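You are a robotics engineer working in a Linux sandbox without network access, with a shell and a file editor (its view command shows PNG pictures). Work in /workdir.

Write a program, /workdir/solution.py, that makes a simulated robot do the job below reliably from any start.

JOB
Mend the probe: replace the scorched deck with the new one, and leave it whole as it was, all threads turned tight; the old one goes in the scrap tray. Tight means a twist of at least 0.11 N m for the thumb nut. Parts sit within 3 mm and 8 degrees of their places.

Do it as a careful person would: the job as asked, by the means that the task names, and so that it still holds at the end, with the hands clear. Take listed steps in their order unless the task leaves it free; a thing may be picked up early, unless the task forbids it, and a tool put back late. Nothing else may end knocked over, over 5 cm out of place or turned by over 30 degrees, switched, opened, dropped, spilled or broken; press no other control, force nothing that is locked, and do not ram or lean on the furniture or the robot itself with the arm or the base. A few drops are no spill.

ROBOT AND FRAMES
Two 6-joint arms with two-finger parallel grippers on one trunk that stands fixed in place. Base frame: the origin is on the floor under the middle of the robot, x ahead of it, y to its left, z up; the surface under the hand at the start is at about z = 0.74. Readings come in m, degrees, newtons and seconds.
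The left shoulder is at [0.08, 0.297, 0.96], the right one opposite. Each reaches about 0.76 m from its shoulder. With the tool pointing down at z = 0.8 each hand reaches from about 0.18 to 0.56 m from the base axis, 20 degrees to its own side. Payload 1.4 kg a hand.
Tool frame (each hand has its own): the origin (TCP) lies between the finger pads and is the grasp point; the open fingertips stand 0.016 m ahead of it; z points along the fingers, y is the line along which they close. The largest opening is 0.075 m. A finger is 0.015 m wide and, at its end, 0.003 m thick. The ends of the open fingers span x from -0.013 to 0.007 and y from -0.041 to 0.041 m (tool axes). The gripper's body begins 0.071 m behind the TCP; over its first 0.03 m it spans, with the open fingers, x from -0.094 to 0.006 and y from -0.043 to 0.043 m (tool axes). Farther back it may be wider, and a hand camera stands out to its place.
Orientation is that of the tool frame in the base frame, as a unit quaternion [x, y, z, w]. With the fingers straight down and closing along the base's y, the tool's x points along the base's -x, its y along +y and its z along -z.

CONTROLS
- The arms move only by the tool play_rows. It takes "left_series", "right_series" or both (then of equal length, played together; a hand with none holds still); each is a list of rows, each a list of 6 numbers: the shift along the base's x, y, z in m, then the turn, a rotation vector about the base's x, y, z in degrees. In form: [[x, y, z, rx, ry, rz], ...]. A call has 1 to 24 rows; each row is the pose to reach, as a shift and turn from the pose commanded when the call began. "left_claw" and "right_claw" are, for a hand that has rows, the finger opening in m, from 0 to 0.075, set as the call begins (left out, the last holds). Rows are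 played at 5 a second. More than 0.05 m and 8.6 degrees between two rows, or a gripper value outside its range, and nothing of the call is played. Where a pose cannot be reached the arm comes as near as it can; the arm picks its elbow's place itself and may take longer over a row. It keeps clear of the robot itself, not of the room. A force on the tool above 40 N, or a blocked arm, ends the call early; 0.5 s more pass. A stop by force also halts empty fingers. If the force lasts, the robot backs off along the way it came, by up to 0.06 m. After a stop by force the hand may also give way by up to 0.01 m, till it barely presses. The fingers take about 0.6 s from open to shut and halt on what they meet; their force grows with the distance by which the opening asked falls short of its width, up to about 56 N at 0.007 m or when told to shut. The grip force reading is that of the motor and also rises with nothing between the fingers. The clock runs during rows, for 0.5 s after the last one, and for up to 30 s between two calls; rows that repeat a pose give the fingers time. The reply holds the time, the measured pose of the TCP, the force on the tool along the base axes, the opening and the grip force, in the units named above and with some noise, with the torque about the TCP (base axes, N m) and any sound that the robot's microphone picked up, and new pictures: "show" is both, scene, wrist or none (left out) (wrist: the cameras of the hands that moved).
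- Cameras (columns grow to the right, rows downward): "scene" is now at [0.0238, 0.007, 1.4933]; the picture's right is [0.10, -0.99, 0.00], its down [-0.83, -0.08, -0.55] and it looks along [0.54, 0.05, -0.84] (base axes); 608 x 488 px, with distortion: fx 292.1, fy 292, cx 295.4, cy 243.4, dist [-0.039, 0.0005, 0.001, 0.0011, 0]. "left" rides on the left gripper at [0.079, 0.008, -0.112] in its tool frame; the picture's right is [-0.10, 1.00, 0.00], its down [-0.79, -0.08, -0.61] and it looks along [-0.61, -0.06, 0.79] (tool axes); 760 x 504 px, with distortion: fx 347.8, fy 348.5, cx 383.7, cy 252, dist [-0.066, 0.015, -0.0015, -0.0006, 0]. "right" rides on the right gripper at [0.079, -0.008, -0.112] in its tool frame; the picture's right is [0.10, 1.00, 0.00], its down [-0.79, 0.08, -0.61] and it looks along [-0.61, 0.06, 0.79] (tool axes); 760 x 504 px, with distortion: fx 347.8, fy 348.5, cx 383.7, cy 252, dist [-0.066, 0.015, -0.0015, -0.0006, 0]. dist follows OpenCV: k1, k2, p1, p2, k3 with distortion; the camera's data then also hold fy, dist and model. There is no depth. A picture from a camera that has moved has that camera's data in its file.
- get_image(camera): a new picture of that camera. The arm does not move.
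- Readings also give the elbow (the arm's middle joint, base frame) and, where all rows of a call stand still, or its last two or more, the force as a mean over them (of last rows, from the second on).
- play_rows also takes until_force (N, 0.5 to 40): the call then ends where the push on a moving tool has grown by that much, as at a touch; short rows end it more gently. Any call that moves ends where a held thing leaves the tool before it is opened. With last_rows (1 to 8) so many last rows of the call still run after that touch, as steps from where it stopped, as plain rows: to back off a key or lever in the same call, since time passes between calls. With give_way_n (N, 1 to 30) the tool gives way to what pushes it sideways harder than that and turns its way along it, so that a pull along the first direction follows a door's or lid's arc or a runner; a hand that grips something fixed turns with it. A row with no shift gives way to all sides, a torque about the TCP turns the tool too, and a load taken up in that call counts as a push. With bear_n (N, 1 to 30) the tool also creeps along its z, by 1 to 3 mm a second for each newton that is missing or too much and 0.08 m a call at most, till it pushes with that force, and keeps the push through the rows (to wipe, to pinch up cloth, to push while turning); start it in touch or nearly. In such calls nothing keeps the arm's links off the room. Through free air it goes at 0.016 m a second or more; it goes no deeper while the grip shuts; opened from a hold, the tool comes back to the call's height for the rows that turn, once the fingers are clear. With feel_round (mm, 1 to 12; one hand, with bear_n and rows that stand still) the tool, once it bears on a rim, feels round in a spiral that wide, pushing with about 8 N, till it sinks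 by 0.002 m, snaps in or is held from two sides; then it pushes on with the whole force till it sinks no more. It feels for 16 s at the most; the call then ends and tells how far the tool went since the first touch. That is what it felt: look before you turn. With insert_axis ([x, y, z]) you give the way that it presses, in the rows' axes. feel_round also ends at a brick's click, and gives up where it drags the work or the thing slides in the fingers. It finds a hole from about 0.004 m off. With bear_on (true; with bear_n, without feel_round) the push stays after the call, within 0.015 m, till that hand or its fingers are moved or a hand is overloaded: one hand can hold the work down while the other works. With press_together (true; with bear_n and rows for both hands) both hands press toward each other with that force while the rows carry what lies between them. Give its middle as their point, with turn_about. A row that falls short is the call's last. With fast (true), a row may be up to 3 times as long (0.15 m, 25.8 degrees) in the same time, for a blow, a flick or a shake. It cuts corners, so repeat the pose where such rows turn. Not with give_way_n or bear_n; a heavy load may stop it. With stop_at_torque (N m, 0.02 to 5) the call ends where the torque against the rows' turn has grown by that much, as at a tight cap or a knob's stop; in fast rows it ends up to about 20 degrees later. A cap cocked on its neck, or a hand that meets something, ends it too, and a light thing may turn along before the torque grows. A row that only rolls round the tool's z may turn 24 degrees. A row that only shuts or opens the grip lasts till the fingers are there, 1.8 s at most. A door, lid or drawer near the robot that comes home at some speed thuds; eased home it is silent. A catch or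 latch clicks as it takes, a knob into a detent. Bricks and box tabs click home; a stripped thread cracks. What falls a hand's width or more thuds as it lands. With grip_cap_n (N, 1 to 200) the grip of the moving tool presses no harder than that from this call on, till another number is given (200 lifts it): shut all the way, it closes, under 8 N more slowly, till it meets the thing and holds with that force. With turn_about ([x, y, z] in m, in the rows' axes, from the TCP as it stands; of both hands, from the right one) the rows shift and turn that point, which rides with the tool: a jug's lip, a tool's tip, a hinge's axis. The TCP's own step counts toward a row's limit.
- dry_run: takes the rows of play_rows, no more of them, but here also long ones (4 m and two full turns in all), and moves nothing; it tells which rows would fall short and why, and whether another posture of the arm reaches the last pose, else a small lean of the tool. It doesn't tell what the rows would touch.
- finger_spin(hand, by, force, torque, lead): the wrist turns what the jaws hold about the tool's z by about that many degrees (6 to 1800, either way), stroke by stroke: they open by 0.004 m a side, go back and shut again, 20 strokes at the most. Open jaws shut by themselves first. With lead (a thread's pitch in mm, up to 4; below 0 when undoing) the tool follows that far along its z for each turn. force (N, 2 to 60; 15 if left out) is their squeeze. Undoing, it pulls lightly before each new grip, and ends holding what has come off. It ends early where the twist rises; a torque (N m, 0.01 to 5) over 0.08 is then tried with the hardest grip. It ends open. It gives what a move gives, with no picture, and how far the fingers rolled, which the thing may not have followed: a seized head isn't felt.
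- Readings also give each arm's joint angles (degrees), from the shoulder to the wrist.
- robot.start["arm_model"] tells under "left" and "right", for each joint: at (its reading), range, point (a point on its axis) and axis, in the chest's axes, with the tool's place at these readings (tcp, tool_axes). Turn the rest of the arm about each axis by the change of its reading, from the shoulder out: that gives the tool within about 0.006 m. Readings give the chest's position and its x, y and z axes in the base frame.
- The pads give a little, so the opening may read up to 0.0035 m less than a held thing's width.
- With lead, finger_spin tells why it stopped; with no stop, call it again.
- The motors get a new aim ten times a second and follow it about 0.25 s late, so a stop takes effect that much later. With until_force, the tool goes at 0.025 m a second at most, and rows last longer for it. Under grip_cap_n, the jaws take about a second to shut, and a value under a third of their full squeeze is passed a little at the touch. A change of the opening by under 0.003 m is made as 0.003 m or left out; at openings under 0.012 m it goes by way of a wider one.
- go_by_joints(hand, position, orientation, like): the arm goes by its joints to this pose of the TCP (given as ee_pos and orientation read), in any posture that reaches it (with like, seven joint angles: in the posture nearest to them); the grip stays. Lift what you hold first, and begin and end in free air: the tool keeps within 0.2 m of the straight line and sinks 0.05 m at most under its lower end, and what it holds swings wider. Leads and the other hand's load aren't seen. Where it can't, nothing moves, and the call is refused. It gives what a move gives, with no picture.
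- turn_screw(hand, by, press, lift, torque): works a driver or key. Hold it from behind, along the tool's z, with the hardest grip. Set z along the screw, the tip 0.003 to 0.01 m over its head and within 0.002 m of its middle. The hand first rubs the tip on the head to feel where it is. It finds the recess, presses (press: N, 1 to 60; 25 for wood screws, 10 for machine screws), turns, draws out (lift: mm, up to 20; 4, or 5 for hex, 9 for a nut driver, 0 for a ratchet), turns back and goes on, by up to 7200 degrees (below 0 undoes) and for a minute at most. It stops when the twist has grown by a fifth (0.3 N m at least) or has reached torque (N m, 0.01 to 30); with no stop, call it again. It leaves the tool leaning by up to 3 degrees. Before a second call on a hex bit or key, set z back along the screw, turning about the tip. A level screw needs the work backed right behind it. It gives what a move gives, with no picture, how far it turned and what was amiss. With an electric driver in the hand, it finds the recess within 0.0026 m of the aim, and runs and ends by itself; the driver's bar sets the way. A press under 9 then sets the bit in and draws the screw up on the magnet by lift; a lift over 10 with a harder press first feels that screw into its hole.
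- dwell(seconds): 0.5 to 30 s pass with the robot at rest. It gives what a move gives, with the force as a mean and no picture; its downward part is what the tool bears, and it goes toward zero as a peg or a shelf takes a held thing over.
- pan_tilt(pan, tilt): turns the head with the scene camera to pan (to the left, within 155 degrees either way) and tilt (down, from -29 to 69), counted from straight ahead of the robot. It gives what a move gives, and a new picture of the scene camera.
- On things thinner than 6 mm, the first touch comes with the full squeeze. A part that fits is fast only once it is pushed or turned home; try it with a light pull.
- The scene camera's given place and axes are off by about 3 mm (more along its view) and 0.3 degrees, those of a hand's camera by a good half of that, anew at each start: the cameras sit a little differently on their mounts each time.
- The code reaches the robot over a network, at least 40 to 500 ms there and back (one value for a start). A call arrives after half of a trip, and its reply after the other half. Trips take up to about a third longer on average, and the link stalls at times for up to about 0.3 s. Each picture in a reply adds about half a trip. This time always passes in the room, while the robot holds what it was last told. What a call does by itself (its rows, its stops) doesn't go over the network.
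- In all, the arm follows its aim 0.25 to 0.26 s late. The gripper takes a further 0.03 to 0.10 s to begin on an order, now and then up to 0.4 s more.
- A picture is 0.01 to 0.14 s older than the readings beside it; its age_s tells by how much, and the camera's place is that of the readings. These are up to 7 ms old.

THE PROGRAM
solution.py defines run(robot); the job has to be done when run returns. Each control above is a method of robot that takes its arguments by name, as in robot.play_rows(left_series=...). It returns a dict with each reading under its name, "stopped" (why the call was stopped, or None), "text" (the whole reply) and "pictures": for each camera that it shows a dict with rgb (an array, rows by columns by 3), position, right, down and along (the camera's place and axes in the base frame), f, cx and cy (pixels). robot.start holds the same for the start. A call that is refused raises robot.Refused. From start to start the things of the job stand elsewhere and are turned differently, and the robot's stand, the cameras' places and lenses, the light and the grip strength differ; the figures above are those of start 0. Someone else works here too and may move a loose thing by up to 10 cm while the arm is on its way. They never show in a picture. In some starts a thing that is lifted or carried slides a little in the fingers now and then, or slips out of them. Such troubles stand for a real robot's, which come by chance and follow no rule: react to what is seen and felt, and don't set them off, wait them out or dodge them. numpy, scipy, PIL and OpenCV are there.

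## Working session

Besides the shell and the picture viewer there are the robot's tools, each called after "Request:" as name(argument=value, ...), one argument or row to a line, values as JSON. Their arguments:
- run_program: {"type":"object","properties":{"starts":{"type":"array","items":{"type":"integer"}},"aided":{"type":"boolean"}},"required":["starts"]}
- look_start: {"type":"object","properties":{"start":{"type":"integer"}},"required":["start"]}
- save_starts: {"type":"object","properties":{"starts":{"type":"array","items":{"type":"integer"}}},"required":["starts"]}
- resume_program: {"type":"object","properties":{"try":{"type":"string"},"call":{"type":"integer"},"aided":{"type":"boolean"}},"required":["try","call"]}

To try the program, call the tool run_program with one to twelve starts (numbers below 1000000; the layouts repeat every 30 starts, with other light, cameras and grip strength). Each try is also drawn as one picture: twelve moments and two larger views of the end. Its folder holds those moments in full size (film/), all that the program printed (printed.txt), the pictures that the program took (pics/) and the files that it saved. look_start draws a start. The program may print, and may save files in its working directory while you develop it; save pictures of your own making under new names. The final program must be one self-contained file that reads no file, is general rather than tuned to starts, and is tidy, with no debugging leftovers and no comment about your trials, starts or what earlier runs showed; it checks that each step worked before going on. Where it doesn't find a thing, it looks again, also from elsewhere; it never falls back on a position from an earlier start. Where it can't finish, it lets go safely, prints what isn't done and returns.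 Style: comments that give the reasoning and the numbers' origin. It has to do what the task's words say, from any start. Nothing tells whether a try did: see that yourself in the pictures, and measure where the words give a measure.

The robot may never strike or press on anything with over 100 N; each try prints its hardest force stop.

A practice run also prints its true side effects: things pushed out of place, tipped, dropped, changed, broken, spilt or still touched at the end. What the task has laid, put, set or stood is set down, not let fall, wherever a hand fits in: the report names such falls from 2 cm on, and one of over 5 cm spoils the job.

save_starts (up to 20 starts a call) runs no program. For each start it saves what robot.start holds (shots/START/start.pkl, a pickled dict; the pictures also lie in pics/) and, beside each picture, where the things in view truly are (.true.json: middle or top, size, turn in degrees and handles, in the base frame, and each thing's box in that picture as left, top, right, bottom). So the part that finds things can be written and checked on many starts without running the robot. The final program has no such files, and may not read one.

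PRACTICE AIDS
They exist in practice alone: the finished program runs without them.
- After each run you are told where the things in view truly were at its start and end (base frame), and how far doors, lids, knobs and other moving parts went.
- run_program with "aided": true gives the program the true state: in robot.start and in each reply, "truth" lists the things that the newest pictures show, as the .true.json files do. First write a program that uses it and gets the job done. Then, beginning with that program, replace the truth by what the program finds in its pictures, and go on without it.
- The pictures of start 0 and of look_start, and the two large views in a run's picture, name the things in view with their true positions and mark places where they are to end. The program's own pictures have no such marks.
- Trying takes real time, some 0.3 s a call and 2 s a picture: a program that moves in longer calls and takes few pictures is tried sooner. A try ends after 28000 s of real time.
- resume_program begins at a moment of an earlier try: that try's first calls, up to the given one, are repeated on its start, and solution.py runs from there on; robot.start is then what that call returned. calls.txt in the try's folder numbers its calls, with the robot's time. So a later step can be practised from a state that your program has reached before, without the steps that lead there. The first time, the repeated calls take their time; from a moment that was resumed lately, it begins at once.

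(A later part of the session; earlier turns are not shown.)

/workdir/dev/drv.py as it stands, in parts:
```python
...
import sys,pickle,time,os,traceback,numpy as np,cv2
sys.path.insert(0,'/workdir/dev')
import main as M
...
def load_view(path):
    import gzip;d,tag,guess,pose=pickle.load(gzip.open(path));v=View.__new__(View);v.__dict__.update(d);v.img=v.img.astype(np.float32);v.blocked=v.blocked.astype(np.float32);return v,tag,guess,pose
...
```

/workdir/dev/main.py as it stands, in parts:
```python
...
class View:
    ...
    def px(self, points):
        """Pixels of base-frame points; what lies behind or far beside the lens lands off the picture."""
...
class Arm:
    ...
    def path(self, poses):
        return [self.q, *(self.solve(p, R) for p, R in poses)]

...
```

```bash
cd /workdir && cat runs/021_start13/log.txt | head -20; cut -c1-190 runs/021_start2/log.txt | head -150
```

```text
[0 0] STEP 0 find the probe, the new deck and the tray wall 0
[5 9] survey probe [(array([500.5 , 176.07]), np.float64(0.96)), (array([ 512.85, -154.9 ]), np.float64(0.29)), (array([515.68, -96.67]), np.float64(0.39))]
[5 9] survey scrap tray [(array([ 562.23, -140.09]), np.float64(0.6))]
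[5 9] survey new deck [(array([434.02, -19.47]), np.float64(0.83))]
[5 9] STEP 1 choose a place to work wall 6
[5 9] SPOT left [335. 200. 740.] cost 0.9
[5 9] STEP 2 bring the probe near wall 6
[5 9] PICK probe left 0 0 [500.5  176.07 740.  ] cost 0.6
[5 9] TROUBLE [0.5  0.18 0.92] is out of the left arm's reach
[6 12] PICK probe left 0 0 [500.5  176.07 740.  ] cost 0.6
[6 12] TROUBLE [0.5  0.18 0.92] is out of the left arm's reach
[7 14] PICK probe left 0 0 [500.5  176.07 740.  ] cost 0.6
[7 14] TROUBLE [0.5  0.18 0.92] is out of the left arm's reach
[8 15] PICK probe left 0 0 [500.5  176.07 740.  ] cost 0.6
[8 15] TROUBLE [0.5  0.18 0.92] is out of the left arm's reach
[9 17] PICK probe left 0 0 [500.5  176.07 740.  ] cost 0.6
[9 17] TROUBLE [0.5  0.18 0.92] is out of the left arm's reach
[0 0] STEP 0 find the probe, the new deck and the tray wall 0
[5 9] survey probe [(array([455.84, 145.47]), np.float64(0.92)), (array([911.83, -41.61]), np.float64(0.12)), (array([655.53,  67.11]), np.float64(0.36))]
[5 9] survey scrap tray [(array([708.2 ,  63.41]), np.float64(0.55))]
[5 9] survey new deck [(array([731.16, 267.11]), np.float64(0.67))]
[5 9] STEP 1 choose a place to work wall 6
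[5 9] SPOT left [365. 215. 740.] cost 0.9
[5 9] STEP 2 bring the probe near wall 7
[5 9] PICK probe left 0 0 [455.84 145.47 740.  ] cost 0.0
[6 14]     #1 locate probe [449.7 147.8 738.9] d [-6.2  2.3 -1.1] tilt 1.1 yaw -0 good 0.96 share 1.00 | true err [ 2.  2. -1.] yaw 61 tilt 0
[7 15]     #2 locate probe [448.3 141.8 740.9] d [ 0.8 -2.   0.9] tilt 0.4 yaw -0 good 0.93 share 0.90 | true err [ 0. -4.  1.] yaw 61 tilt 0
[10 20]     #3 locate probe [446.  139.9 739.8] d [-0.6 -0.6 -0.5] tilt 0.1 yaw -0 good 0.91 share 0.88 | true err [-2. -6. -0.] yaw 61 tilt 0
[11 22]    shut probe [-0.65 -0.92  1.38] 0.0228
[11 22]     #4 held probe [445.7 139.9 740.2] d [0.2 0.3 0.1] tilt 0.3 yaw 0 good 0.93 share 0.88 | true err [-2. -6.  0.] yaw 61 tilt 0
[11 22] CARRY [365. 215. 740.] -21.361636503230258 [0.   0.   0.01]
[12 24]     #5 held probe [445.6 140.9 748.5] d [-0.   0.1  0. ] tilt 0.2 yaw -0 good 0.91 share 0.88 | true err [-3. -5.  1.] yaw 61 tilt 0
[13 26]     #6 held probe [365.2 214.3 745.8] d [ 1.9 -0.8  0.1] tilt 0.4 yaw -0 good 0.92 share 0.88 | true err [-1. -3. -0.] yaw 61 tilt 1
[14 28]    down [ 1.19 -0.67 -1.3 ] [0.2 0.  4.4]
[16 31]     #7 locate probe [366.1 213.2 739.1] d [-1.4 -0.4  0.4] tilt 0.3 yaw 0 good 0.89 share 0.98 | true err [-3. -3. -1.] yaw 61 tilt 0
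[16 31] STEP 3 measure the arm's errors wall 33
[17 35]     #8 locate probe [367.4 212.9 738.4] d [ 0.4  0.1 -1.1] tilt 0.2 yaw 0 good 0.91 share 0.98 | true err [-2. -3. -2.] yaw 61 tilt 0
[18 39]     #9 locate probe [367.6 211.2 739. ] d [-0.7 -1.1  0. ] tilt 0.2 yaw -0 good 0.89 share 1.00 | true err [-1. -5. -1.] yaw 61 tilt 0
[19 42]     #10 locate probe [369.7 210.9 739.7] d [ 1.7 -0.5  0.5] tilt 0.1 yaw 0 good 0.91 share 0.98 | true err [ 1. -5. -0.] yaw 61 tilt 0
[20 46]     #11 locate probe [368.9 211.1 740.2] d [0.5 0.1 0.6] tilt 0.3 yaw -0 good 0.88 share 0.97 | true err [-0. -5.  0.] yaw 61 tilt 0
[20 46] CALIBRATED [-0.08 -0.44  0.18  0.18 -1.24  1.28 -0.14 -0.06 -0.34]
[20 46] STEP 4 look over the table wall 41
[24 56] STEP 5 lay the new deck ready wall 46
[24 56] PICK new deck left 0 49 [731.16 267.11 740.  ] cost 2.7
[25 61]     #12 locate new deck [730.7 262.2 740.4] d [-0.4 -5.   0.4] tilt 0.3 yaw -0 good 0.95 share 1.00 | true err [ 1. -6.  0.] yaw 3 tilt 0
[25 61]     #13 keyed new deck [730.7 262.2 740.4] d [-0.5 -5.   0.4] tilt 0.3 yaw 86 good 0.88 share 1.00 | true err [ 1. -6.  0.] yaw 89 tilt 0
[25 61] PICK new deck left 0 49 [730.34 262.08 739.98] cost 2.7
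[27 65]     #14 locate new deck [730.1 260.5 739.8] d [-0.2 -1.6 -0.2] tilt 0.2 yaw -0 good 0.96 share 1.00 | true err [ 0. -7. -0.] yaw 3 tilt 0
[27 65]     #15 keyed new deck [730.1 260.5 739.8] d [-0.3 -1.6 -0.2] tilt 0.2 yaw 86 good 0.89 share 1.00 | true err [ 0. -7. -0.] yaw 89 tilt 0
[28 67]     #16 locate new deck [730.5 260.1 741.1] d [ 0.4 -0.6  1.2] tilt 0.3 yaw -0 good 0.93 share 1.00 | true err [ 0. -8.  1.] yaw 3 tilt 0
[28 67]     #17 keyed new deck [730.5 260.1 741.1] d [ 0.4 -0.6  1.2] tilt 0.3 yaw 87 good 0.88 share 1.00 | true err [ 0. -8.  1.] yaw 90 tilt 0
[33 75]     #18 locate new deck [729.8 259.9 740.3] d [-0.5 -0.3 -0.4] tilt 0.1 yaw -0 good 0.91 share 1.00 | true err [-0. -8.  0.] yaw 3 tilt 0
[33 75]     #19 keyed new deck [729.8 259.9 740.3] d [-0.5 -0.3 -0.4] tilt 0.1 yaw 86 good 0.84 share 1.00 | true err [-0. -8.  0.] yaw 89 tilt 0
[34 77]    shut new deck [-0.41 -0.64  0.58] 0.049
[34 77]     #20 held new deck [729.9 260.6 740.7] d [ 0.   0.4 -0. ] tilt 0.0 yaw 86 good 0.83 share 0.78 | true err [-0. -8.  1.] yaw 89 tilt 0
[34 77] PARK new deck left 0 [365. 320. 740.] cost 0.8
[37 86]     #21 held new deck [362.7 318.8 758.7] d [ 0. -0. -0.] tilt 0.5 yaw 93 good 0.83 share 0.78 | true err [-0. -3. -0.] yaw 89 tilt 0
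[38 88]    down [ 4.47  0.28 -0.59] [-0.7 -0.6  2.6]
[40 91]     #22 locate new deck [370.2 319.2 739.6] d [ 0.4 -1.2  0.1] tilt 0.2 yaw 0 good 0.97 share 1.00 | true err [-1. -4. -0.] yaw -4 tilt 0
[40 91]     #23 keyed new deck [370.2 319.2 739.6] d [ 0.4 -1.2  0.1] tilt 0.2 yaw 93 good 0.90 share 1.00 | true err [-1. -4. -0.] yaw 89 tilt 0
[40 91] STEP 6 take off the nut wall 73
[43 101]     #24 lid [366.6 212.2 739.8] d [-1.   0.6 -0.1] tilt 0.3 yaw -0 good 0.88 share 0.97 | true err [-2. -4. -0.] yaw 61 tilt 0
[43 101]     #25 nut [366.7 212.1 740. ] d [0.1 0.  0.1] tilt 0.3 yaw -0 good 0.96 share 1.00 
[43 101]    RISE 0.13
[46 111]     #26 lid [367.3 211.4 740.1] d [ 0.6 -0.6  0.1] tilt 0.2 yaw -0 good 0.87 share 0.87 | true err [-2. -5.  0.] yaw 61 tilt 0
[46 111]     #27 nut [367.2 211.4 740.8] d [0.  0.  0.7] tilt 0.2 yaw -0 good 0.90 share 1.00 
[46 111]    RISE 0.72
[48 118]     #28 lid [367.1 211.1 740.2] d [-0.1 -0.3  0.2] tilt 0.1 yaw -0 good 0.88 share 0.88 | true err [-2. -5.  0.] yaw 61 tilt 0
[48 118]     #29 nut [367.1 211.  741.3] d [0.1 0.  1.1] tilt 0.1 yaw -0 good 0.98 share 1.00 
[48 118]    RISE 1.13
[50 126]     #30 lid [367.  211.2 740.3] d [-0.   0.1  0.3] tilt 0.2 yaw -0 good 0.89 share 0.88 | true err [-2. -5.  0.] yaw 60 tilt 0
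[50 126]     #31 nut [367.  211.1 741.8] d [0.  0.  1.6] tilt 0.2 yaw -0 good 1.00 share 1.00 
[50 126]    RISE 1.57
[52 133]     #32 lid [366.9 211.  740.3] d [-0.1 -0.1  0.3] tilt 0.2 yaw -0 good 0.88 share 0.88 | true err [-2. -5.  0.] yaw 60 tilt 0
[52 133]     #33 nut [366.8 211.1 742.3] d [-0.   0.1  2. ] tilt 0.1 yaw -0 good 0.98 share 1.00 
[52 133]    RISE 2.03
[54 141]     #34 lid [366.8 211.1 740.3] d [-0.   0.1  0.3] tilt 0.2 yaw -0 good 0.86 share 0.88 | true err [-1. -5.  0.] yaw 60 tilt 0
[54 141]     #35 nut [366.7 211.2 742.7] d [-0.1  0.1  2.4] tilt 0.1 yaw -0 good 0.98 share 1.00 
[54 141]    RISE 2.44
[56 148]     #36 lid [366.5 211.2 740.2] d [-0.2  0.1  0.2] tilt 0.2 yaw -0 good 0.85 share 0.88 | true err [-1. -5.  0.] yaw 59 tilt 0
[56 148]     #37 nut [366.4 211.3 743. ] d [-0.1  0.1  2.9] tilt 0.2 yaw -0 good 0.96 share 1.00 
[56 148]    RISE 2.90
[58 156]     #38 lid [366.5 211.  740. ] d [-0.  -0.2  0. ] tilt 0.1 yaw -0 good 0.87 share 0.88 | true err [-1. -5.  0.] yaw 59 tilt 0
[58 156]     #39 nut [366.5 211.  743.5] d [ 0.  -0.   3.5] tilt 0.1 yaw -0 good 0.88 share 1.00 
[58 156]    RISE 3.47
[60 163]     #40 lid [366.6 211.  740.1] d [0.1 0.  0.1] tilt 0.1 yaw -0 good 0.89 share 0.88 | true err [-1. -5.  0.] yaw 59 tilt 0
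[60 163]     #41 nut [366.5 211.1 744. ] d [-0.1  0.1  3.9] tilt 0.1 yaw -0 good 0.98 share 1.00 
[60 163]    RISE 3.86
[62 171]     #42 lid [366.5 211.2 740.3] d [-0.1  0.2  0.3] tilt 0.2 yaw -0 good 0.87 share 0.88 | true err [-2. -5.  0.] yaw 59 tilt 0
[62 171]     #43 nut [366.3 211.3 744.5] d [-0.2  0.2  4.2] tilt 0.2 yaw -0 good 1.00 share 1.00 
[62 171]    RISE 4.24
[64 178]     #44 lid [366.3 210.9 740. ] d [-0.2 -0.3  0. ] tilt 0.2 yaw 0 good 0.87 share 0.88 | true err [-2. -5.  0.] yaw 59 tilt 0
[64 178]     #45 nut [366.  211.2 744.7] d [-0.3  0.3  4.6] tilt 0.2 yaw 0 good 1.00 share 1.00 
[64 178]    RISE 4.64
[66 186]     #46 lid [366.1 210.9 740.2] d [-0.2  0.1  0.2] tilt 0.2 yaw 0 good 0.86 share 0.87 | true err [-2. -5.  0.] yaw 58 tilt 0
[66 186]     #47 nut [365.7 211.2 745.2] d [-0.5  0.3  5.1] tilt 0.2 yaw 0 good 0.98 share 1.00 
[66 186]    RISE 5.05
[68 194]     #48 lid [366.  211.1 739.8] d [-0.1  0.2 -0.2] tilt 0.2 yaw 0 good 0.86 share 0.88 | true err [-2. -5. -0.] yaw 58 tilt 0
[68 194]     #49 nut [365.6 211.4 745. ] d [-0.5  0.3  5.2] tilt 0.2 yaw 0 good 0.98 share 1.00 
[68 194]    RISE 5.17
[68 194] OFF nut
[70 199]     #50 locate nut [365.2 213.3 858.5] d [-0.9  2.2  1.5] tilt 0.1 yaw -0 good 0.71 share 1.00 | true err [-3. -3.  2.] yaw -9 tilt 0
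[71 201]     #51 locate nut [365.5 213.1 858.4] d [ 0.3 -0.2 -0.1] tilt 0.0 yaw -0 good 0.72 share 1.00 | true err [-2. -3.  1.] yaw -9 tilt 0
[73 204]     #52 locate nut [365.9 212.8 857.7] d [ 0.4 -0.3 -0.7] tilt 0.2 yaw 0 good 0.83 share 1.00 | true err [-2. -3.  1.] yaw -9 tilt 0
[74 206]    shut nut [1.27 0.1  0.21] 0.0228
[74 206]     #53 held nut [365.6 212.4 857.9] d [0.  0.2 0. ] tilt 0.4 yaw -0 good 0.83 share 0.58 | true err [-2. -4.  1.] yaw -9 tilt 0
[75 207]    slide 125 [-1.23  0.79 -2.64] [ 0.6  0.3 -2.4]
[75 207]     #54 held nut [364.5 211.9 862.7] d [-0.2 -0.1  0.4] tilt 0.6 yaw 0 good 0.68 share 0.58 | true err [-4. -4.  2.] yaw -9 tilt 0
[75 207]     #55 probe [365.6 211.4 740.3] d [-0.4  0.2  0.3] tilt 0.3 yaw 0 good 0.88 share 0.83 | true err [-2. -5.  0.] yaw 58 tilt 0
[76 209]    slide 132 [-0.68  0.27 -1.28] [ 0.8  1.  -1.3]
[76 209]     #56 held nut [365.2 211.6 870.2] d [ 0.2 -0.  -0.5] tilt 0.3 yaw 0 good 0.70 share 0.57 | true err [-3. -4.  1.] yaw -9 tilt 0
[76 209]     #57 probe [365.9 211.2 740.1] d [ 0.2 -0.2  0.1] tilt 0.3 yaw -0 good 0.88 share 0.84 | true err [-2. -5.  0.] yaw 58 tilt 0
[76 209] PARK nut left 0 [365. 110. 740.] cost 0.5
[78 213]     #58 held nut [363.7 109.6 758.7] d [ 0. -0.  0.] tilt 0.4 yaw -16 good 0.70 share 0.57 | true err [-2. -5.  2.] yaw -9 tilt 1
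[79 215]    down [-0.42 -0.48  1.58] [-2.7  0.9  4.2]
[81 218]     #59 locate nut [359.1 110.1 740.6] d [-5.5  0.6 -1. ] tilt 0.1 yaw -0 good 0.26 share 1.00 | true err [-8. -5.  1.] yaw 7 tilt 0
[81 218] TROUBLE the nut is not where it was
[84 223]     #60 locate nut [364.7 107.5 739.5] d [ 0.1 -1.9 -2.1] tilt 0.0 yaw -0 good 0.56 share 1.00 | true err [-2. -7. -0.] yaw 7 tilt 0
[84 223] STEP 7 take off the lid wall 283
[84 223] OFF lid
[85 226]     #61 locate lid [367.1 212.  841.1] d [ 1.2  0.9 -0.9] tilt 0.2 yaw -0 good 0.89 share 1.00 | true err [-2. -4. -1.] yaw 58 tilt 0
[86 227]     #62 locate lid [367.2 211.8 841.3] d [ 0.2 -0.3  0.2] tilt 0.3 yaw -0 good 0.89 share 1.00 | true err [-2. -4. -1.] yaw 58 tilt 0
[88 230]     #63 locate lid [367.2 212.1 841.5] d [-0.   0.3  0.1] tilt 0.3 yaw -0 good 0.88 share 1.00 | true err [-2. -4. -1.] yaw 58 tilt 0
[89 232]    shut lid [0.23 0.33 0.55] 0.057
[89 232]     #64 held lid [366.3 211.9 842.2] d [-0.2 -0.3  0.7] tilt 0.3 yaw 0 good 0.89 share 0.82 | true err [-2. -4.  0.] yaw 57 tilt 0
[90 234]    slide 110 [-1.08  0.54 -2.15] [ 0.  0. -2.]
[90 234]     #65 held lid [364.8 211.7 847.7] d [ 0.1 -0.1 -0.1] tilt 0.3 yaw -0 good 0.88 share 0.82 | true err [-2. -4.  1.] yaw 57 tilt 0
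[90 234]     #66 probe [365.3 211.4 740.2] d [-0.6  0.3  0.2] tilt 0.0 yaw 0 good 0.80 share 0.30 | true err [-3. -5.  0.] yaw 58 tilt 0
[91 236]    slide 132 [-0.76  0.05 -2.68] [ 1.2  0.1 -2.1]
[91 236]     #67 held lid [364.5 211.5 869.4] d [-0.  0.  0.] tilt 0.2 yaw -0 good 0.95 share 0.82 | true err [-3. -5.  0.] yaw 57 tilt 0
[91 236]     #68 probe [365.5 210.7 741.1] d [ 0.2 -0.8  1.1] tilt 0.4 yaw 0 good 0.85 share 0.45 | true err [-2. -5.  1.] yaw 58 tilt 0
[91 236] PARK lid left 20 [440. 125. 740.] cost 0.7
[93 241]     #69 held lid [440.5 124.8 759.2] d [-0.   0.   0.1] tilt 0.1 yaw 12 good 0.94 share 0.82 | true err [-3. -7.  1.] yaw 58 tilt 1
[94 243]    down [ 1.11 -0.38  0.82] [0.3 1.3 5.7]
[96 246]     #70 locate lid [440.9 125.3 741.7] d [-0.2  0.7  0.9] tilt 0.4 yaw 0 good 0.93 share 1.00 | true err [-2. -6.  2.] yaw 46 tilt 0
[96 246] STEP 8 take off the shell wall 311
[96 246] OFF shell
[98 250]     #71 locate shell [366.3 211.8 769.8] d [ 0.8  1.2 -0.2] tilt 0.0 yaw -0 good 0.75 share 0.98 | true err [-2. -4. -0.] yaw 58 tilt 0
[99 252]     #72 locate shell [366.5 212.2 769.7] d [ 0.2  0.4 -0.1] tilt 0.2 yaw -0 good 0.74 share 0.91 | true err [-2. -4. -0.] yaw 58 tilt 0
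[101 255]     #73 locate shell [366.2 212.2 769.8] d [-0.3 -0.   0.1] tilt 0.1 yaw -0 good 0.69 share 0.89 | true err [-2. -4. -0.] yaw 58 tilt 0
[102 257]    shut shell [0.13 0.68 1.24] 0.0574
[102 257]     #74 held shell [365.8 211.8 770.2] d [-0.2 -0.1  0.2] tilt 0.3 yaw -0 good 0.57 share 0.78 | true err [-2. -3.  0.] yaw 58 tilt 0
[103 259]    slide 38 [-0.77 -0.24 -3.9 ] [ 0.   0.1 -1.3]
[103 259]     #75 held shell [364.1 210.  774. ] d [ 0.1 -0.7 -0.2] tilt 0.7 yaw -0 good 0.61 share 0.78 | true err [-3. -6.  1.] yaw 58 tilt 0
[103 259]     #76 probe [365.9 210.5 740.2] d [ 0.4 -0.1  0.2] tilt 0.1 yaw 0 good 0.61 share 0.99 | true err [-2. -5.  0.] yaw 58 tilt 0
[104 261]    slide 69 [ 0.4   0.01 -3.21] [ 0.2 -0.2 -2.3]
[104 261]     #77 held shell [365.8 210.7 806.2] d [-0.1  0.4  0.1] tilt 0.4 yaw 0 good 0.60 share 0.78 | true err [-2. -4.  1.] yaw 58 tilt 0
[104 261]     #78 probe [366.3 211.1 739.9] d [ 0.4  0.6 -0.1] tilt 0.2 yaw 0 good 0.70 share 1.00 | true err [-2. -5. -0.] yaw 58 tilt 0
[105 264]    slide 101 [-0.88  0.71 -2.32] [ 0.2  1.  -1.3]
[105 264]     #79 held shell [365.2 211.6 838.2] d [ 0.2 -0.2 -0.2] tilt 0.4 yaw -0 good 0.64 share 0.78 | true err [-2. -4.  1.] yaw 58 tilt 0
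[105 264]     #80 probe [366.  211.5 739.7] d [-0.3  0.4 -0.3] tilt 0.3 yaw 0 good 0.71 share 1.00 | true err [-2. -4. -0.] yaw 58 tilt 0
[106 266]    slide 132 [-0.63 -0.13 -1.26] [ 2.9  0.4 -0.5]
[106 266]     #81 held shell [365.1 211.4 870.7] d [ 0.  0. -0.] tilt 0.3 yaw -0 good 0.63 share 0.78 | true err [-2. -4.  1.] yaw 58 tilt 0
[106 266]     #82 probe [366.7 211.3 739.8] d [ 0.6 -0.2 -0.2] tilt 0.3 yaw 0 good 0.74 share 1.00 | true err [-1. -5. -0.] yaw 58 tilt 0
[106 266] PARK shell left 0 [500. 185. 740.] cost 0.7
[108 270]     #83 held shell [500.8 180.9 757.4] d [-0.1 -0.1  0. ] tilt 0.3 yaw 1 good 0.66 share 0.78 | true err [-1. -4.  0.] yaw 58 tilt 0
[109 272]    down [ 1.68 -2.02 -0.  ] [ 3.1 -2.   5.8]
[111 275]     #84 locate shell [501.6 180.7 741.8] d [-0.5 -1.9  1.8] tilt 0.4 yaw 0 good 0.79 share 1.00 | true err [-1. -6.  2.] yaw 56 tilt 0
[111 275] STEP 9 take off the radio deck wall 343
[111 275] OFF radio deck
[113 280]     #85 locate radio deck [366.8 211.6 823.1] d [ 0.1  0.4 -0.9] tilt 0.4 yaw -0 good 0.92 share 1.00 | true err [-1. -4. -1.] yaw 58 tilt 0
[113 280]     #86 keyed radio deck [366.8 211.6 823.2] d [ 0.1  0.4 -0.8] tilt 0.4 yaw 32 good 0.88 share 1.00 | true err [-1. -4. -1.] yaw 90 tilt 0
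[114 282]     #87 locate radio deck [366.6 211.9 823.5] d [-0.2  0.2  0.2] tilt 0.4 yaw -0 good 0.92 share 0.97 | true err [-1. -4. -1.] yaw 58 tilt 0
[114 282]     #88 keyed radio deck [366.6 211.9 823.5] d [-0.2  0.2  0.3] tilt 0.4 yaw 32 good 0.88 share 0.98 | true err [-1. -4. -1.] yaw 90 tilt 0
[116 285]     #89 locate radio deck [366.8 211.7 823.4] d [ 0.2 -0.2 -0.1] tilt 0.3 yaw -0 good 0.91 share 0.92 | true err [-1. -4. -1.] yaw 58 tilt 0
[116 285]     #90 keyed radio deck [366.8 211.7 823.4] d [ 0.2 -0.2 -0.1] tilt 0.3 yaw 32 good 0.85 share 0.93 | true err [-1. -4. -1.] yaw 90 tilt 0
[117 287]    shut radio deck [ 0.48 -0.53 -0.24] 0.0486
```

View /workdir/runs/021_start2/film.png

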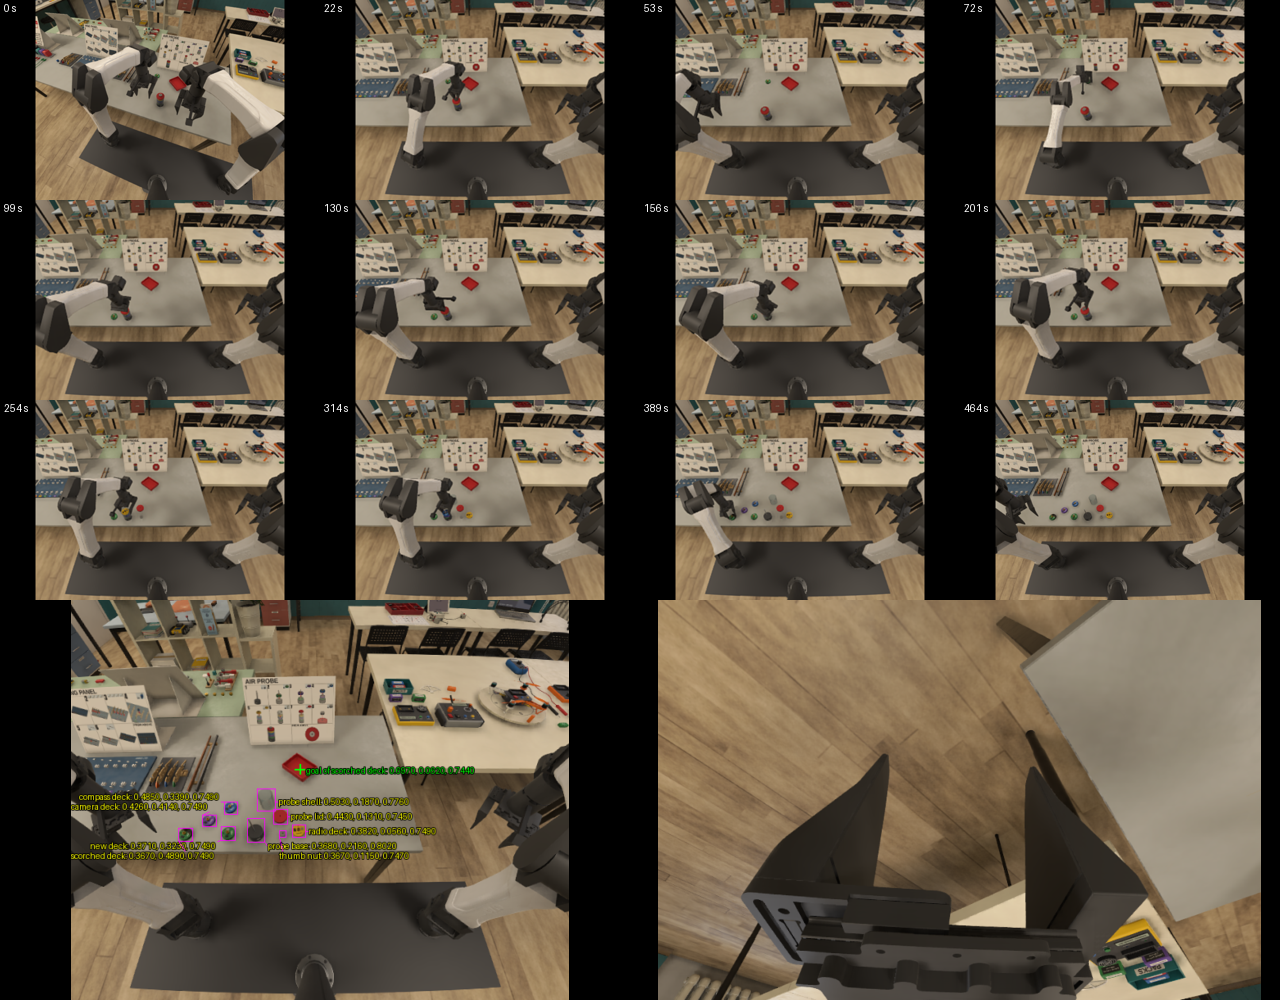

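```bash
cd /workdir && grep -n "OFF scorched" runs/021_start2/log.txt; sed -n '/OFF scorched/,$p' runs/021_start2/log.txt | cut -c1-170 | head -60; cat > dev/mv.py <<'E'
import sys,cv2,numpy as np
run=sys.argv[1];ims=[]
for a in sys.argv[2:]:
    r=[int(x) for x in a.split('-')]
    for n in range(r[0],r[-1]+1):
        im=cv2.imread('/workdir/runs/%s/v/%03d.jpg'%(run,n))
        if im is not None: ims.append(im)
w=min(4,len(ims))
while len(ims)%w: ims.append(0*ims[0])
cv2.imwrite('/workdir/pics/m.png',np.vstack([np.hstack(ims[i:i+w]) for i in range(0,len(ims),w)]))
E
ls runs/021_start2/v/*.pkl | tr '\n' ' '
```

```text
218:[154 359] OFF scorched deck
[154 359] OFF scorched deck
[156 364]     #135 locate scorched deck [364.3 210.9 771.3] d [-2.1  0.4  1.3] tilt 0.7 yaw 0 good 0.75 share 1.00 | true err [-4. -5.  1.] yaw 58 tilt 0
[156 364]     #136 keyed scorched deck [364.4 210.9 771.4] d [-2.   0.4  1.4] tilt 1.2 yaw 32 good 0.79 share 1.00 | true err [-4. -5.  1.] yaw 90 tilt 0
[157 366]     #137 locate scorched deck [365.  210.4 770.1] d [ 0.6 -0.5 -1.3] tilt 0.2 yaw 0 good 0.81 share 1.00 | true err [-3. -6.  0.] yaw 58 tilt 0
[157 366]     #138 keyed scorched deck [365.  210.4 770.2] d [ 0.5 -0.5 -1.2] tilt 0.2 yaw 31 good 0.80 share 1.00 | true err [-3. -6.  0.] yaw 89 tilt 0
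[159 369]     #139 locate scorched deck [364.7 210.4 770.4] d [-0.3 -0.   0.2] tilt 0.2 yaw 0 good 0.88 share 1.00 | true err [-3. -6.  0.] yaw 58 tilt 0
[159 369]     #140 keyed scorched deck [364.7 210.4 770.4] d [-0.3 -0.   0.3] tilt 0.2 yaw 32 good 0.82 share 1.00 | true err [-3. -6.  0.] yaw 90 tilt 0
[160 371]    shut scorched deck [-0.19 -1.23  0.07] 0.0486
[160 371]     #141 held scorched deck [365.1 211.3 770.3] d [ 0.3  0.4 -1.4] tilt 0.4 yaw 32 good 0.81 share 0.84 | true err [-3. -5.  0.] yaw 90 tilt 0
[161 372]    slide 38 [-0.21  0.06 -2.09] [ 1.6  0.3 -1. ]
[161 372]     #142 held scorched deck [366.1 210.6 775.9] d [-0.  0. -0.] tilt 0.6 yaw 32 good 0.79 share 0.84 | true err [-3. -5.  1.] yaw 90 tilt 0
[161 372]     #143 probe [365.4 210.6 739.8] d [-1.   0.  -0.2] tilt 0.3 yaw -0 good 0.86 share 0.52 | true err [-3. -5. -0.] yaw 58 tilt 0
[162 375]    slide 69 [ 0.31  0.55 -1.55] [ 0.2  0.5 -1.6]
[162 375]     #144 held scorched deck [365.6 211.1 807.9] d [-0.1 -0.   0.1] tilt 0.3 yaw 32 good 0.82 share 0.84 | true err [-2. -5.  1.] yaw 90 tilt 0
[162 375]     #145 probe [365.4 211.1 740. ] d [-0.   0.5 -0. ] tilt 0.0 yaw 0 good 0.94 share 0.48 | true err [-3. -5. -0.] yaw 58 tilt 0
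[163 377]    slide 101 [-0.41  0.3  -2.39] [ 0.2  0.3 -0.8]
[163 377]     #146 held scorched deck [364.9 211.3 838.3] d [-0. -0.  0.] tilt 0.4 yaw 31 good 0.87 share 0.84 | true err [-2. -5.  1.] yaw 89 tilt 0
[163 377]     #147 probe [365.1 211.3 740. ] d [-0.3  0.2  0. ] tilt 0.0 yaw 0 good 0.92 share 0.51 | true err [-3. -5.  0.] yaw 58 tilt 0
[164 379]    slide 132 [-0.79  0.55 -2.95] [ 0.8  0.  -1.5]
[164 379]     #148 held scorched deck [364.2 211.8 869. ] d [ 0. -0. -0.] tilt 0.5 yaw 31 good 0.88 share 0.84 | true err [-3. -4.  1.] yaw 89 tilt 1
[164 379]     #149 probe [365.  211.6 740. ] d [-0.1  0.3 -0. ] tilt 0.0 yaw 0 good 0.90 share 0.53 | true err [-3. -4. -0.] yaw 58 tilt 0
[164 379] STEP 13 put the scorched deck in the tray wall 463
[164 379] PARK scorched deck left 0 [365. 485. 740.] cost 3.2
[166 387]     #150 held scorched deck [365.7 487.7 759.2] d [ 0.1  0.1 -0.2] tilt 0.6 yaw 79 good 0.84 share 0.85 | true err [-2. -2.  0.] yaw 90 tilt 1
[167 389]    down [-0.08  1.44  0.02] [-1.9 -0.1  4.9]
[169 392]     #151 locate scorched deck [364.5 487.4 741.2] d [-0.4  0.8  1.1] tilt 0.2 yaw 0 good 0.96 share 1.00 | true err [-3. -2.  1.] yaw 11 tilt 0
[169 392]     #152 keyed scorched deck [364.5 487.4 741.2] d [-0.4  0.8  1.2] tilt 0.3 yaw 79 good 0.91 share 1.00 | true err [-3. -2.  1.] yaw 90 tilt 0
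[169 392] PICK scorched deck left 0 49 [364.57 487.43 741.11] cost 6.2
[171 398]     #153 locate scorched deck [366.5 489.7 740.2] d [ 2.   2.3 -0.9] tilt 0.6 yaw -0 good 0.95 share 1.00 | true err [-0.  1.  0.] yaw 11 tilt 0
[171 398]     #154 keyed scorched deck [366.5 489.7 740.2] d [ 2.   2.3 -0.9] tilt 0.6 yaw 75 good 0.90 share 1.00 | true err [-0.  1.  0.] yaw 86 tilt 0
[172 400]     #155 locate scorched deck [366.2 488.1 740.1] d [ 0.4 -1.   0.3] tilt 0.5 yaw 0 good 0.90 share 1.00 | true err [-1. -1.  0.] yaw 11 tilt 0
[172 400]     #156 keyed scorched deck [366.2 488.1 740.1] d [ 0.4 -1.   0.3] tilt 0.6 yaw 80 good 0.83 share 1.00 | true err [-1. -1.  0.] yaw 91 tilt 0
[174 403]     #157 locate scorched deck NONE
[174 403] TROUBLE the scorched deck is not where it was
[177 410]     #158 locate scorched deck [364.8 488.9 739.7] d [-1.2  1.  -0.4] tilt 0.2 yaw 0 good 0.97 share 1.00 | true err [-2. -0. -0.] yaw 11 tilt 0
[177 410]     #159 keyed scorched deck [364.8 488.9 739.6] d [-1.2  1.  -0.4] tilt 0.3 yaw 78 good 0.95 share 1.00 | true err [-2. -0. -0.] yaw 89 tilt 0
[177 410] PICK scorched deck left 0 49 [364.79 488.91 739.62] cost 6.2
[178 415]     #160 locate scorched deck [355.7 481.8 738.8] d [-9.1 -7.1 -0.9] tilt 1.0 yaw -0 good 0.41 share 1.00 | true err [-11.  -7.  -1.] yaw 11 tilt 0
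[178 415] TROUBLE the scorched deck is not where it was
[181 421]     #161 locate scorched deck [364.8 488.9 739.7] d [-0.  0.  0.] tilt 0.2 yaw 0 good 0.98 share 1.00 | true err [-2. -0. -0.] yaw 11 tilt 0
[181 421]     #162 keyed scorched deck [364.8 489.  739.6] d [-0.   0.1  0. ] tilt 0.3 yaw 78 good 0.96 share 1.00 | true err [-2. -0. -0.] yaw 89 tilt 0
[181 421] PICK scorched deck left 0 49 [364.76 488.96 739.63] cost 6.2
[182 426]     #163 locate scorched deck [356.5 480.9 738.6] d [-8.3 -8.  -1. ] tilt 1.6 yaw 0 good 0.43 share 1.00 | true err [-11.  -8.  -1.] yaw 11 tilt 0
[182 426] TROUBLE the scorched deck is not where it was
[185 433]     #164 locate scorched deck [364.9 487.8 739.5] d [ 0.2 -1.1 -0.1] tilt 0.2 yaw 0 good 0.97 share 1.00 | true err [-2. -1. -1.] yaw 11 tilt 0
[185 433]     #165 keyed scorched deck [364.9 487.8 739.4] d [ 0.1 -1.1 -0.2] tilt 0.3 yaw 78 good 0.94 share 1.00 | true err [-2. -1. -1.] yaw 89 tilt 0
[185 433] PICK scorched deck left 0 49 [364.92 487.84 739.45] cost 6.2
[186 437]     #166 locate scorched deck [355.5 480.5 739.3] d [-9.4 -7.3 -0.1] tilt 1.6 yaw 0 good 0.36 share 1.00 | true err [-12.  -8.  -1.] yaw 11 tilt 0
[186 437] TROUBLE the scorched deck is not where it was
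[189 444]     #167 locate scorched deck [365.2 487.6 739.6] d [ 0.3 -0.2  0.2] tilt 0.2 yaw 0 good 0.97 share 1.00 | true err [-2. -1. -0.] yaw 11 tilt 0
[189 444]     #168 keyed scorched deck [365.2 487.7 739.5] d [ 0.3 -0.2  0.1] tilt 0.3 yaw 77 good 0.92 share 1.00 | true err [-2. -1. -0.] yaw 88 tilt 0
[189 444] PICK scorched deck left 0 49 [365.21 487.66 739.54] cost 6.2
[190 448]     #169 locate scorched deck [366.5 487.6 739.7] d [ 1.3 -0.1  0.1] tilt 0.4 yaw -0 good 0.94 share 1.00 | true err [-1. -1. -0.] yaw 11 tilt 0
[190 448]     #170 keyed scorched deck [366.5 487.6 739.7] d [ 1.3 -0.1  0.1] tilt 0.5 yaw 75 good 0.90 share 1.00 | true err [-1. -1. -0.] yaw 86 tilt 0
[191 450]     #171 locate scorched deck [366.1 487.4 739.7] d [-0.3 -0.1  0. ] tilt 0.4 yaw 0 good 0.91 share 1.00 | true err [-1. -2. -0.] yaw 11 tilt 0
[191 450]     #172 keyed scorched deck [366.1 487.4 739.7] d [-0.3 -0.1  0. ] tilt 0.5 yaw 80 good 0.83 share 1.00 | true err [-1. -2. -0.] yaw 91 tilt 0
[194 455]     #173 locate scorched deck NONE
[194 455] TROUBLE the scorched deck is not where it was
runs/021_start2/v/059.pkl runs/021_start2/v/060.pkl runs/021_start2/v/074.pkl runs/021_start2/v/157.pkl runs/021_start2/v/160.pkl runs/021_start2/v/163.pkl runs/021_start2/v/166.pkl runs/021_start2/v/173.pkl 
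```

```bash
cd /workdir && cat > dev/t9.py <<'E'
import sys;sys.path.insert(0,'/workdir/dev')
from drv import *
ims=[]
for n in sys.argv[2:]:
    v,tag,guess,pose=load_view('/workdir/runs/%s/v/%03d.pkl'%(sys.argv[1],int(n)))
    im=v.img.copy();im[v.blocked>0]*=[1,.7,.7]
    if guess is not None: cv2.circle(im,tuple(v.px(guess).round().astype(int).tolist()),3,(255,0,255),-1)
    cv2.putText(im,'%s %s'%(n,tag),(3,20),0,.6,(255,255,0),1);ims.append(im[:400,60:700].astype(np.uint8))
while len(ims)%2: ims.append(0*ims[0])
cv2.imwrite('/workdir/pics/m.png',np.vstack([np.hstack(ims[i:i+2]) for i in range(0,len(ims),2)])[...,::-1])
E
python3 dev/t9.py 021_start2 59 60 157 160
```

```text
(no output)
```

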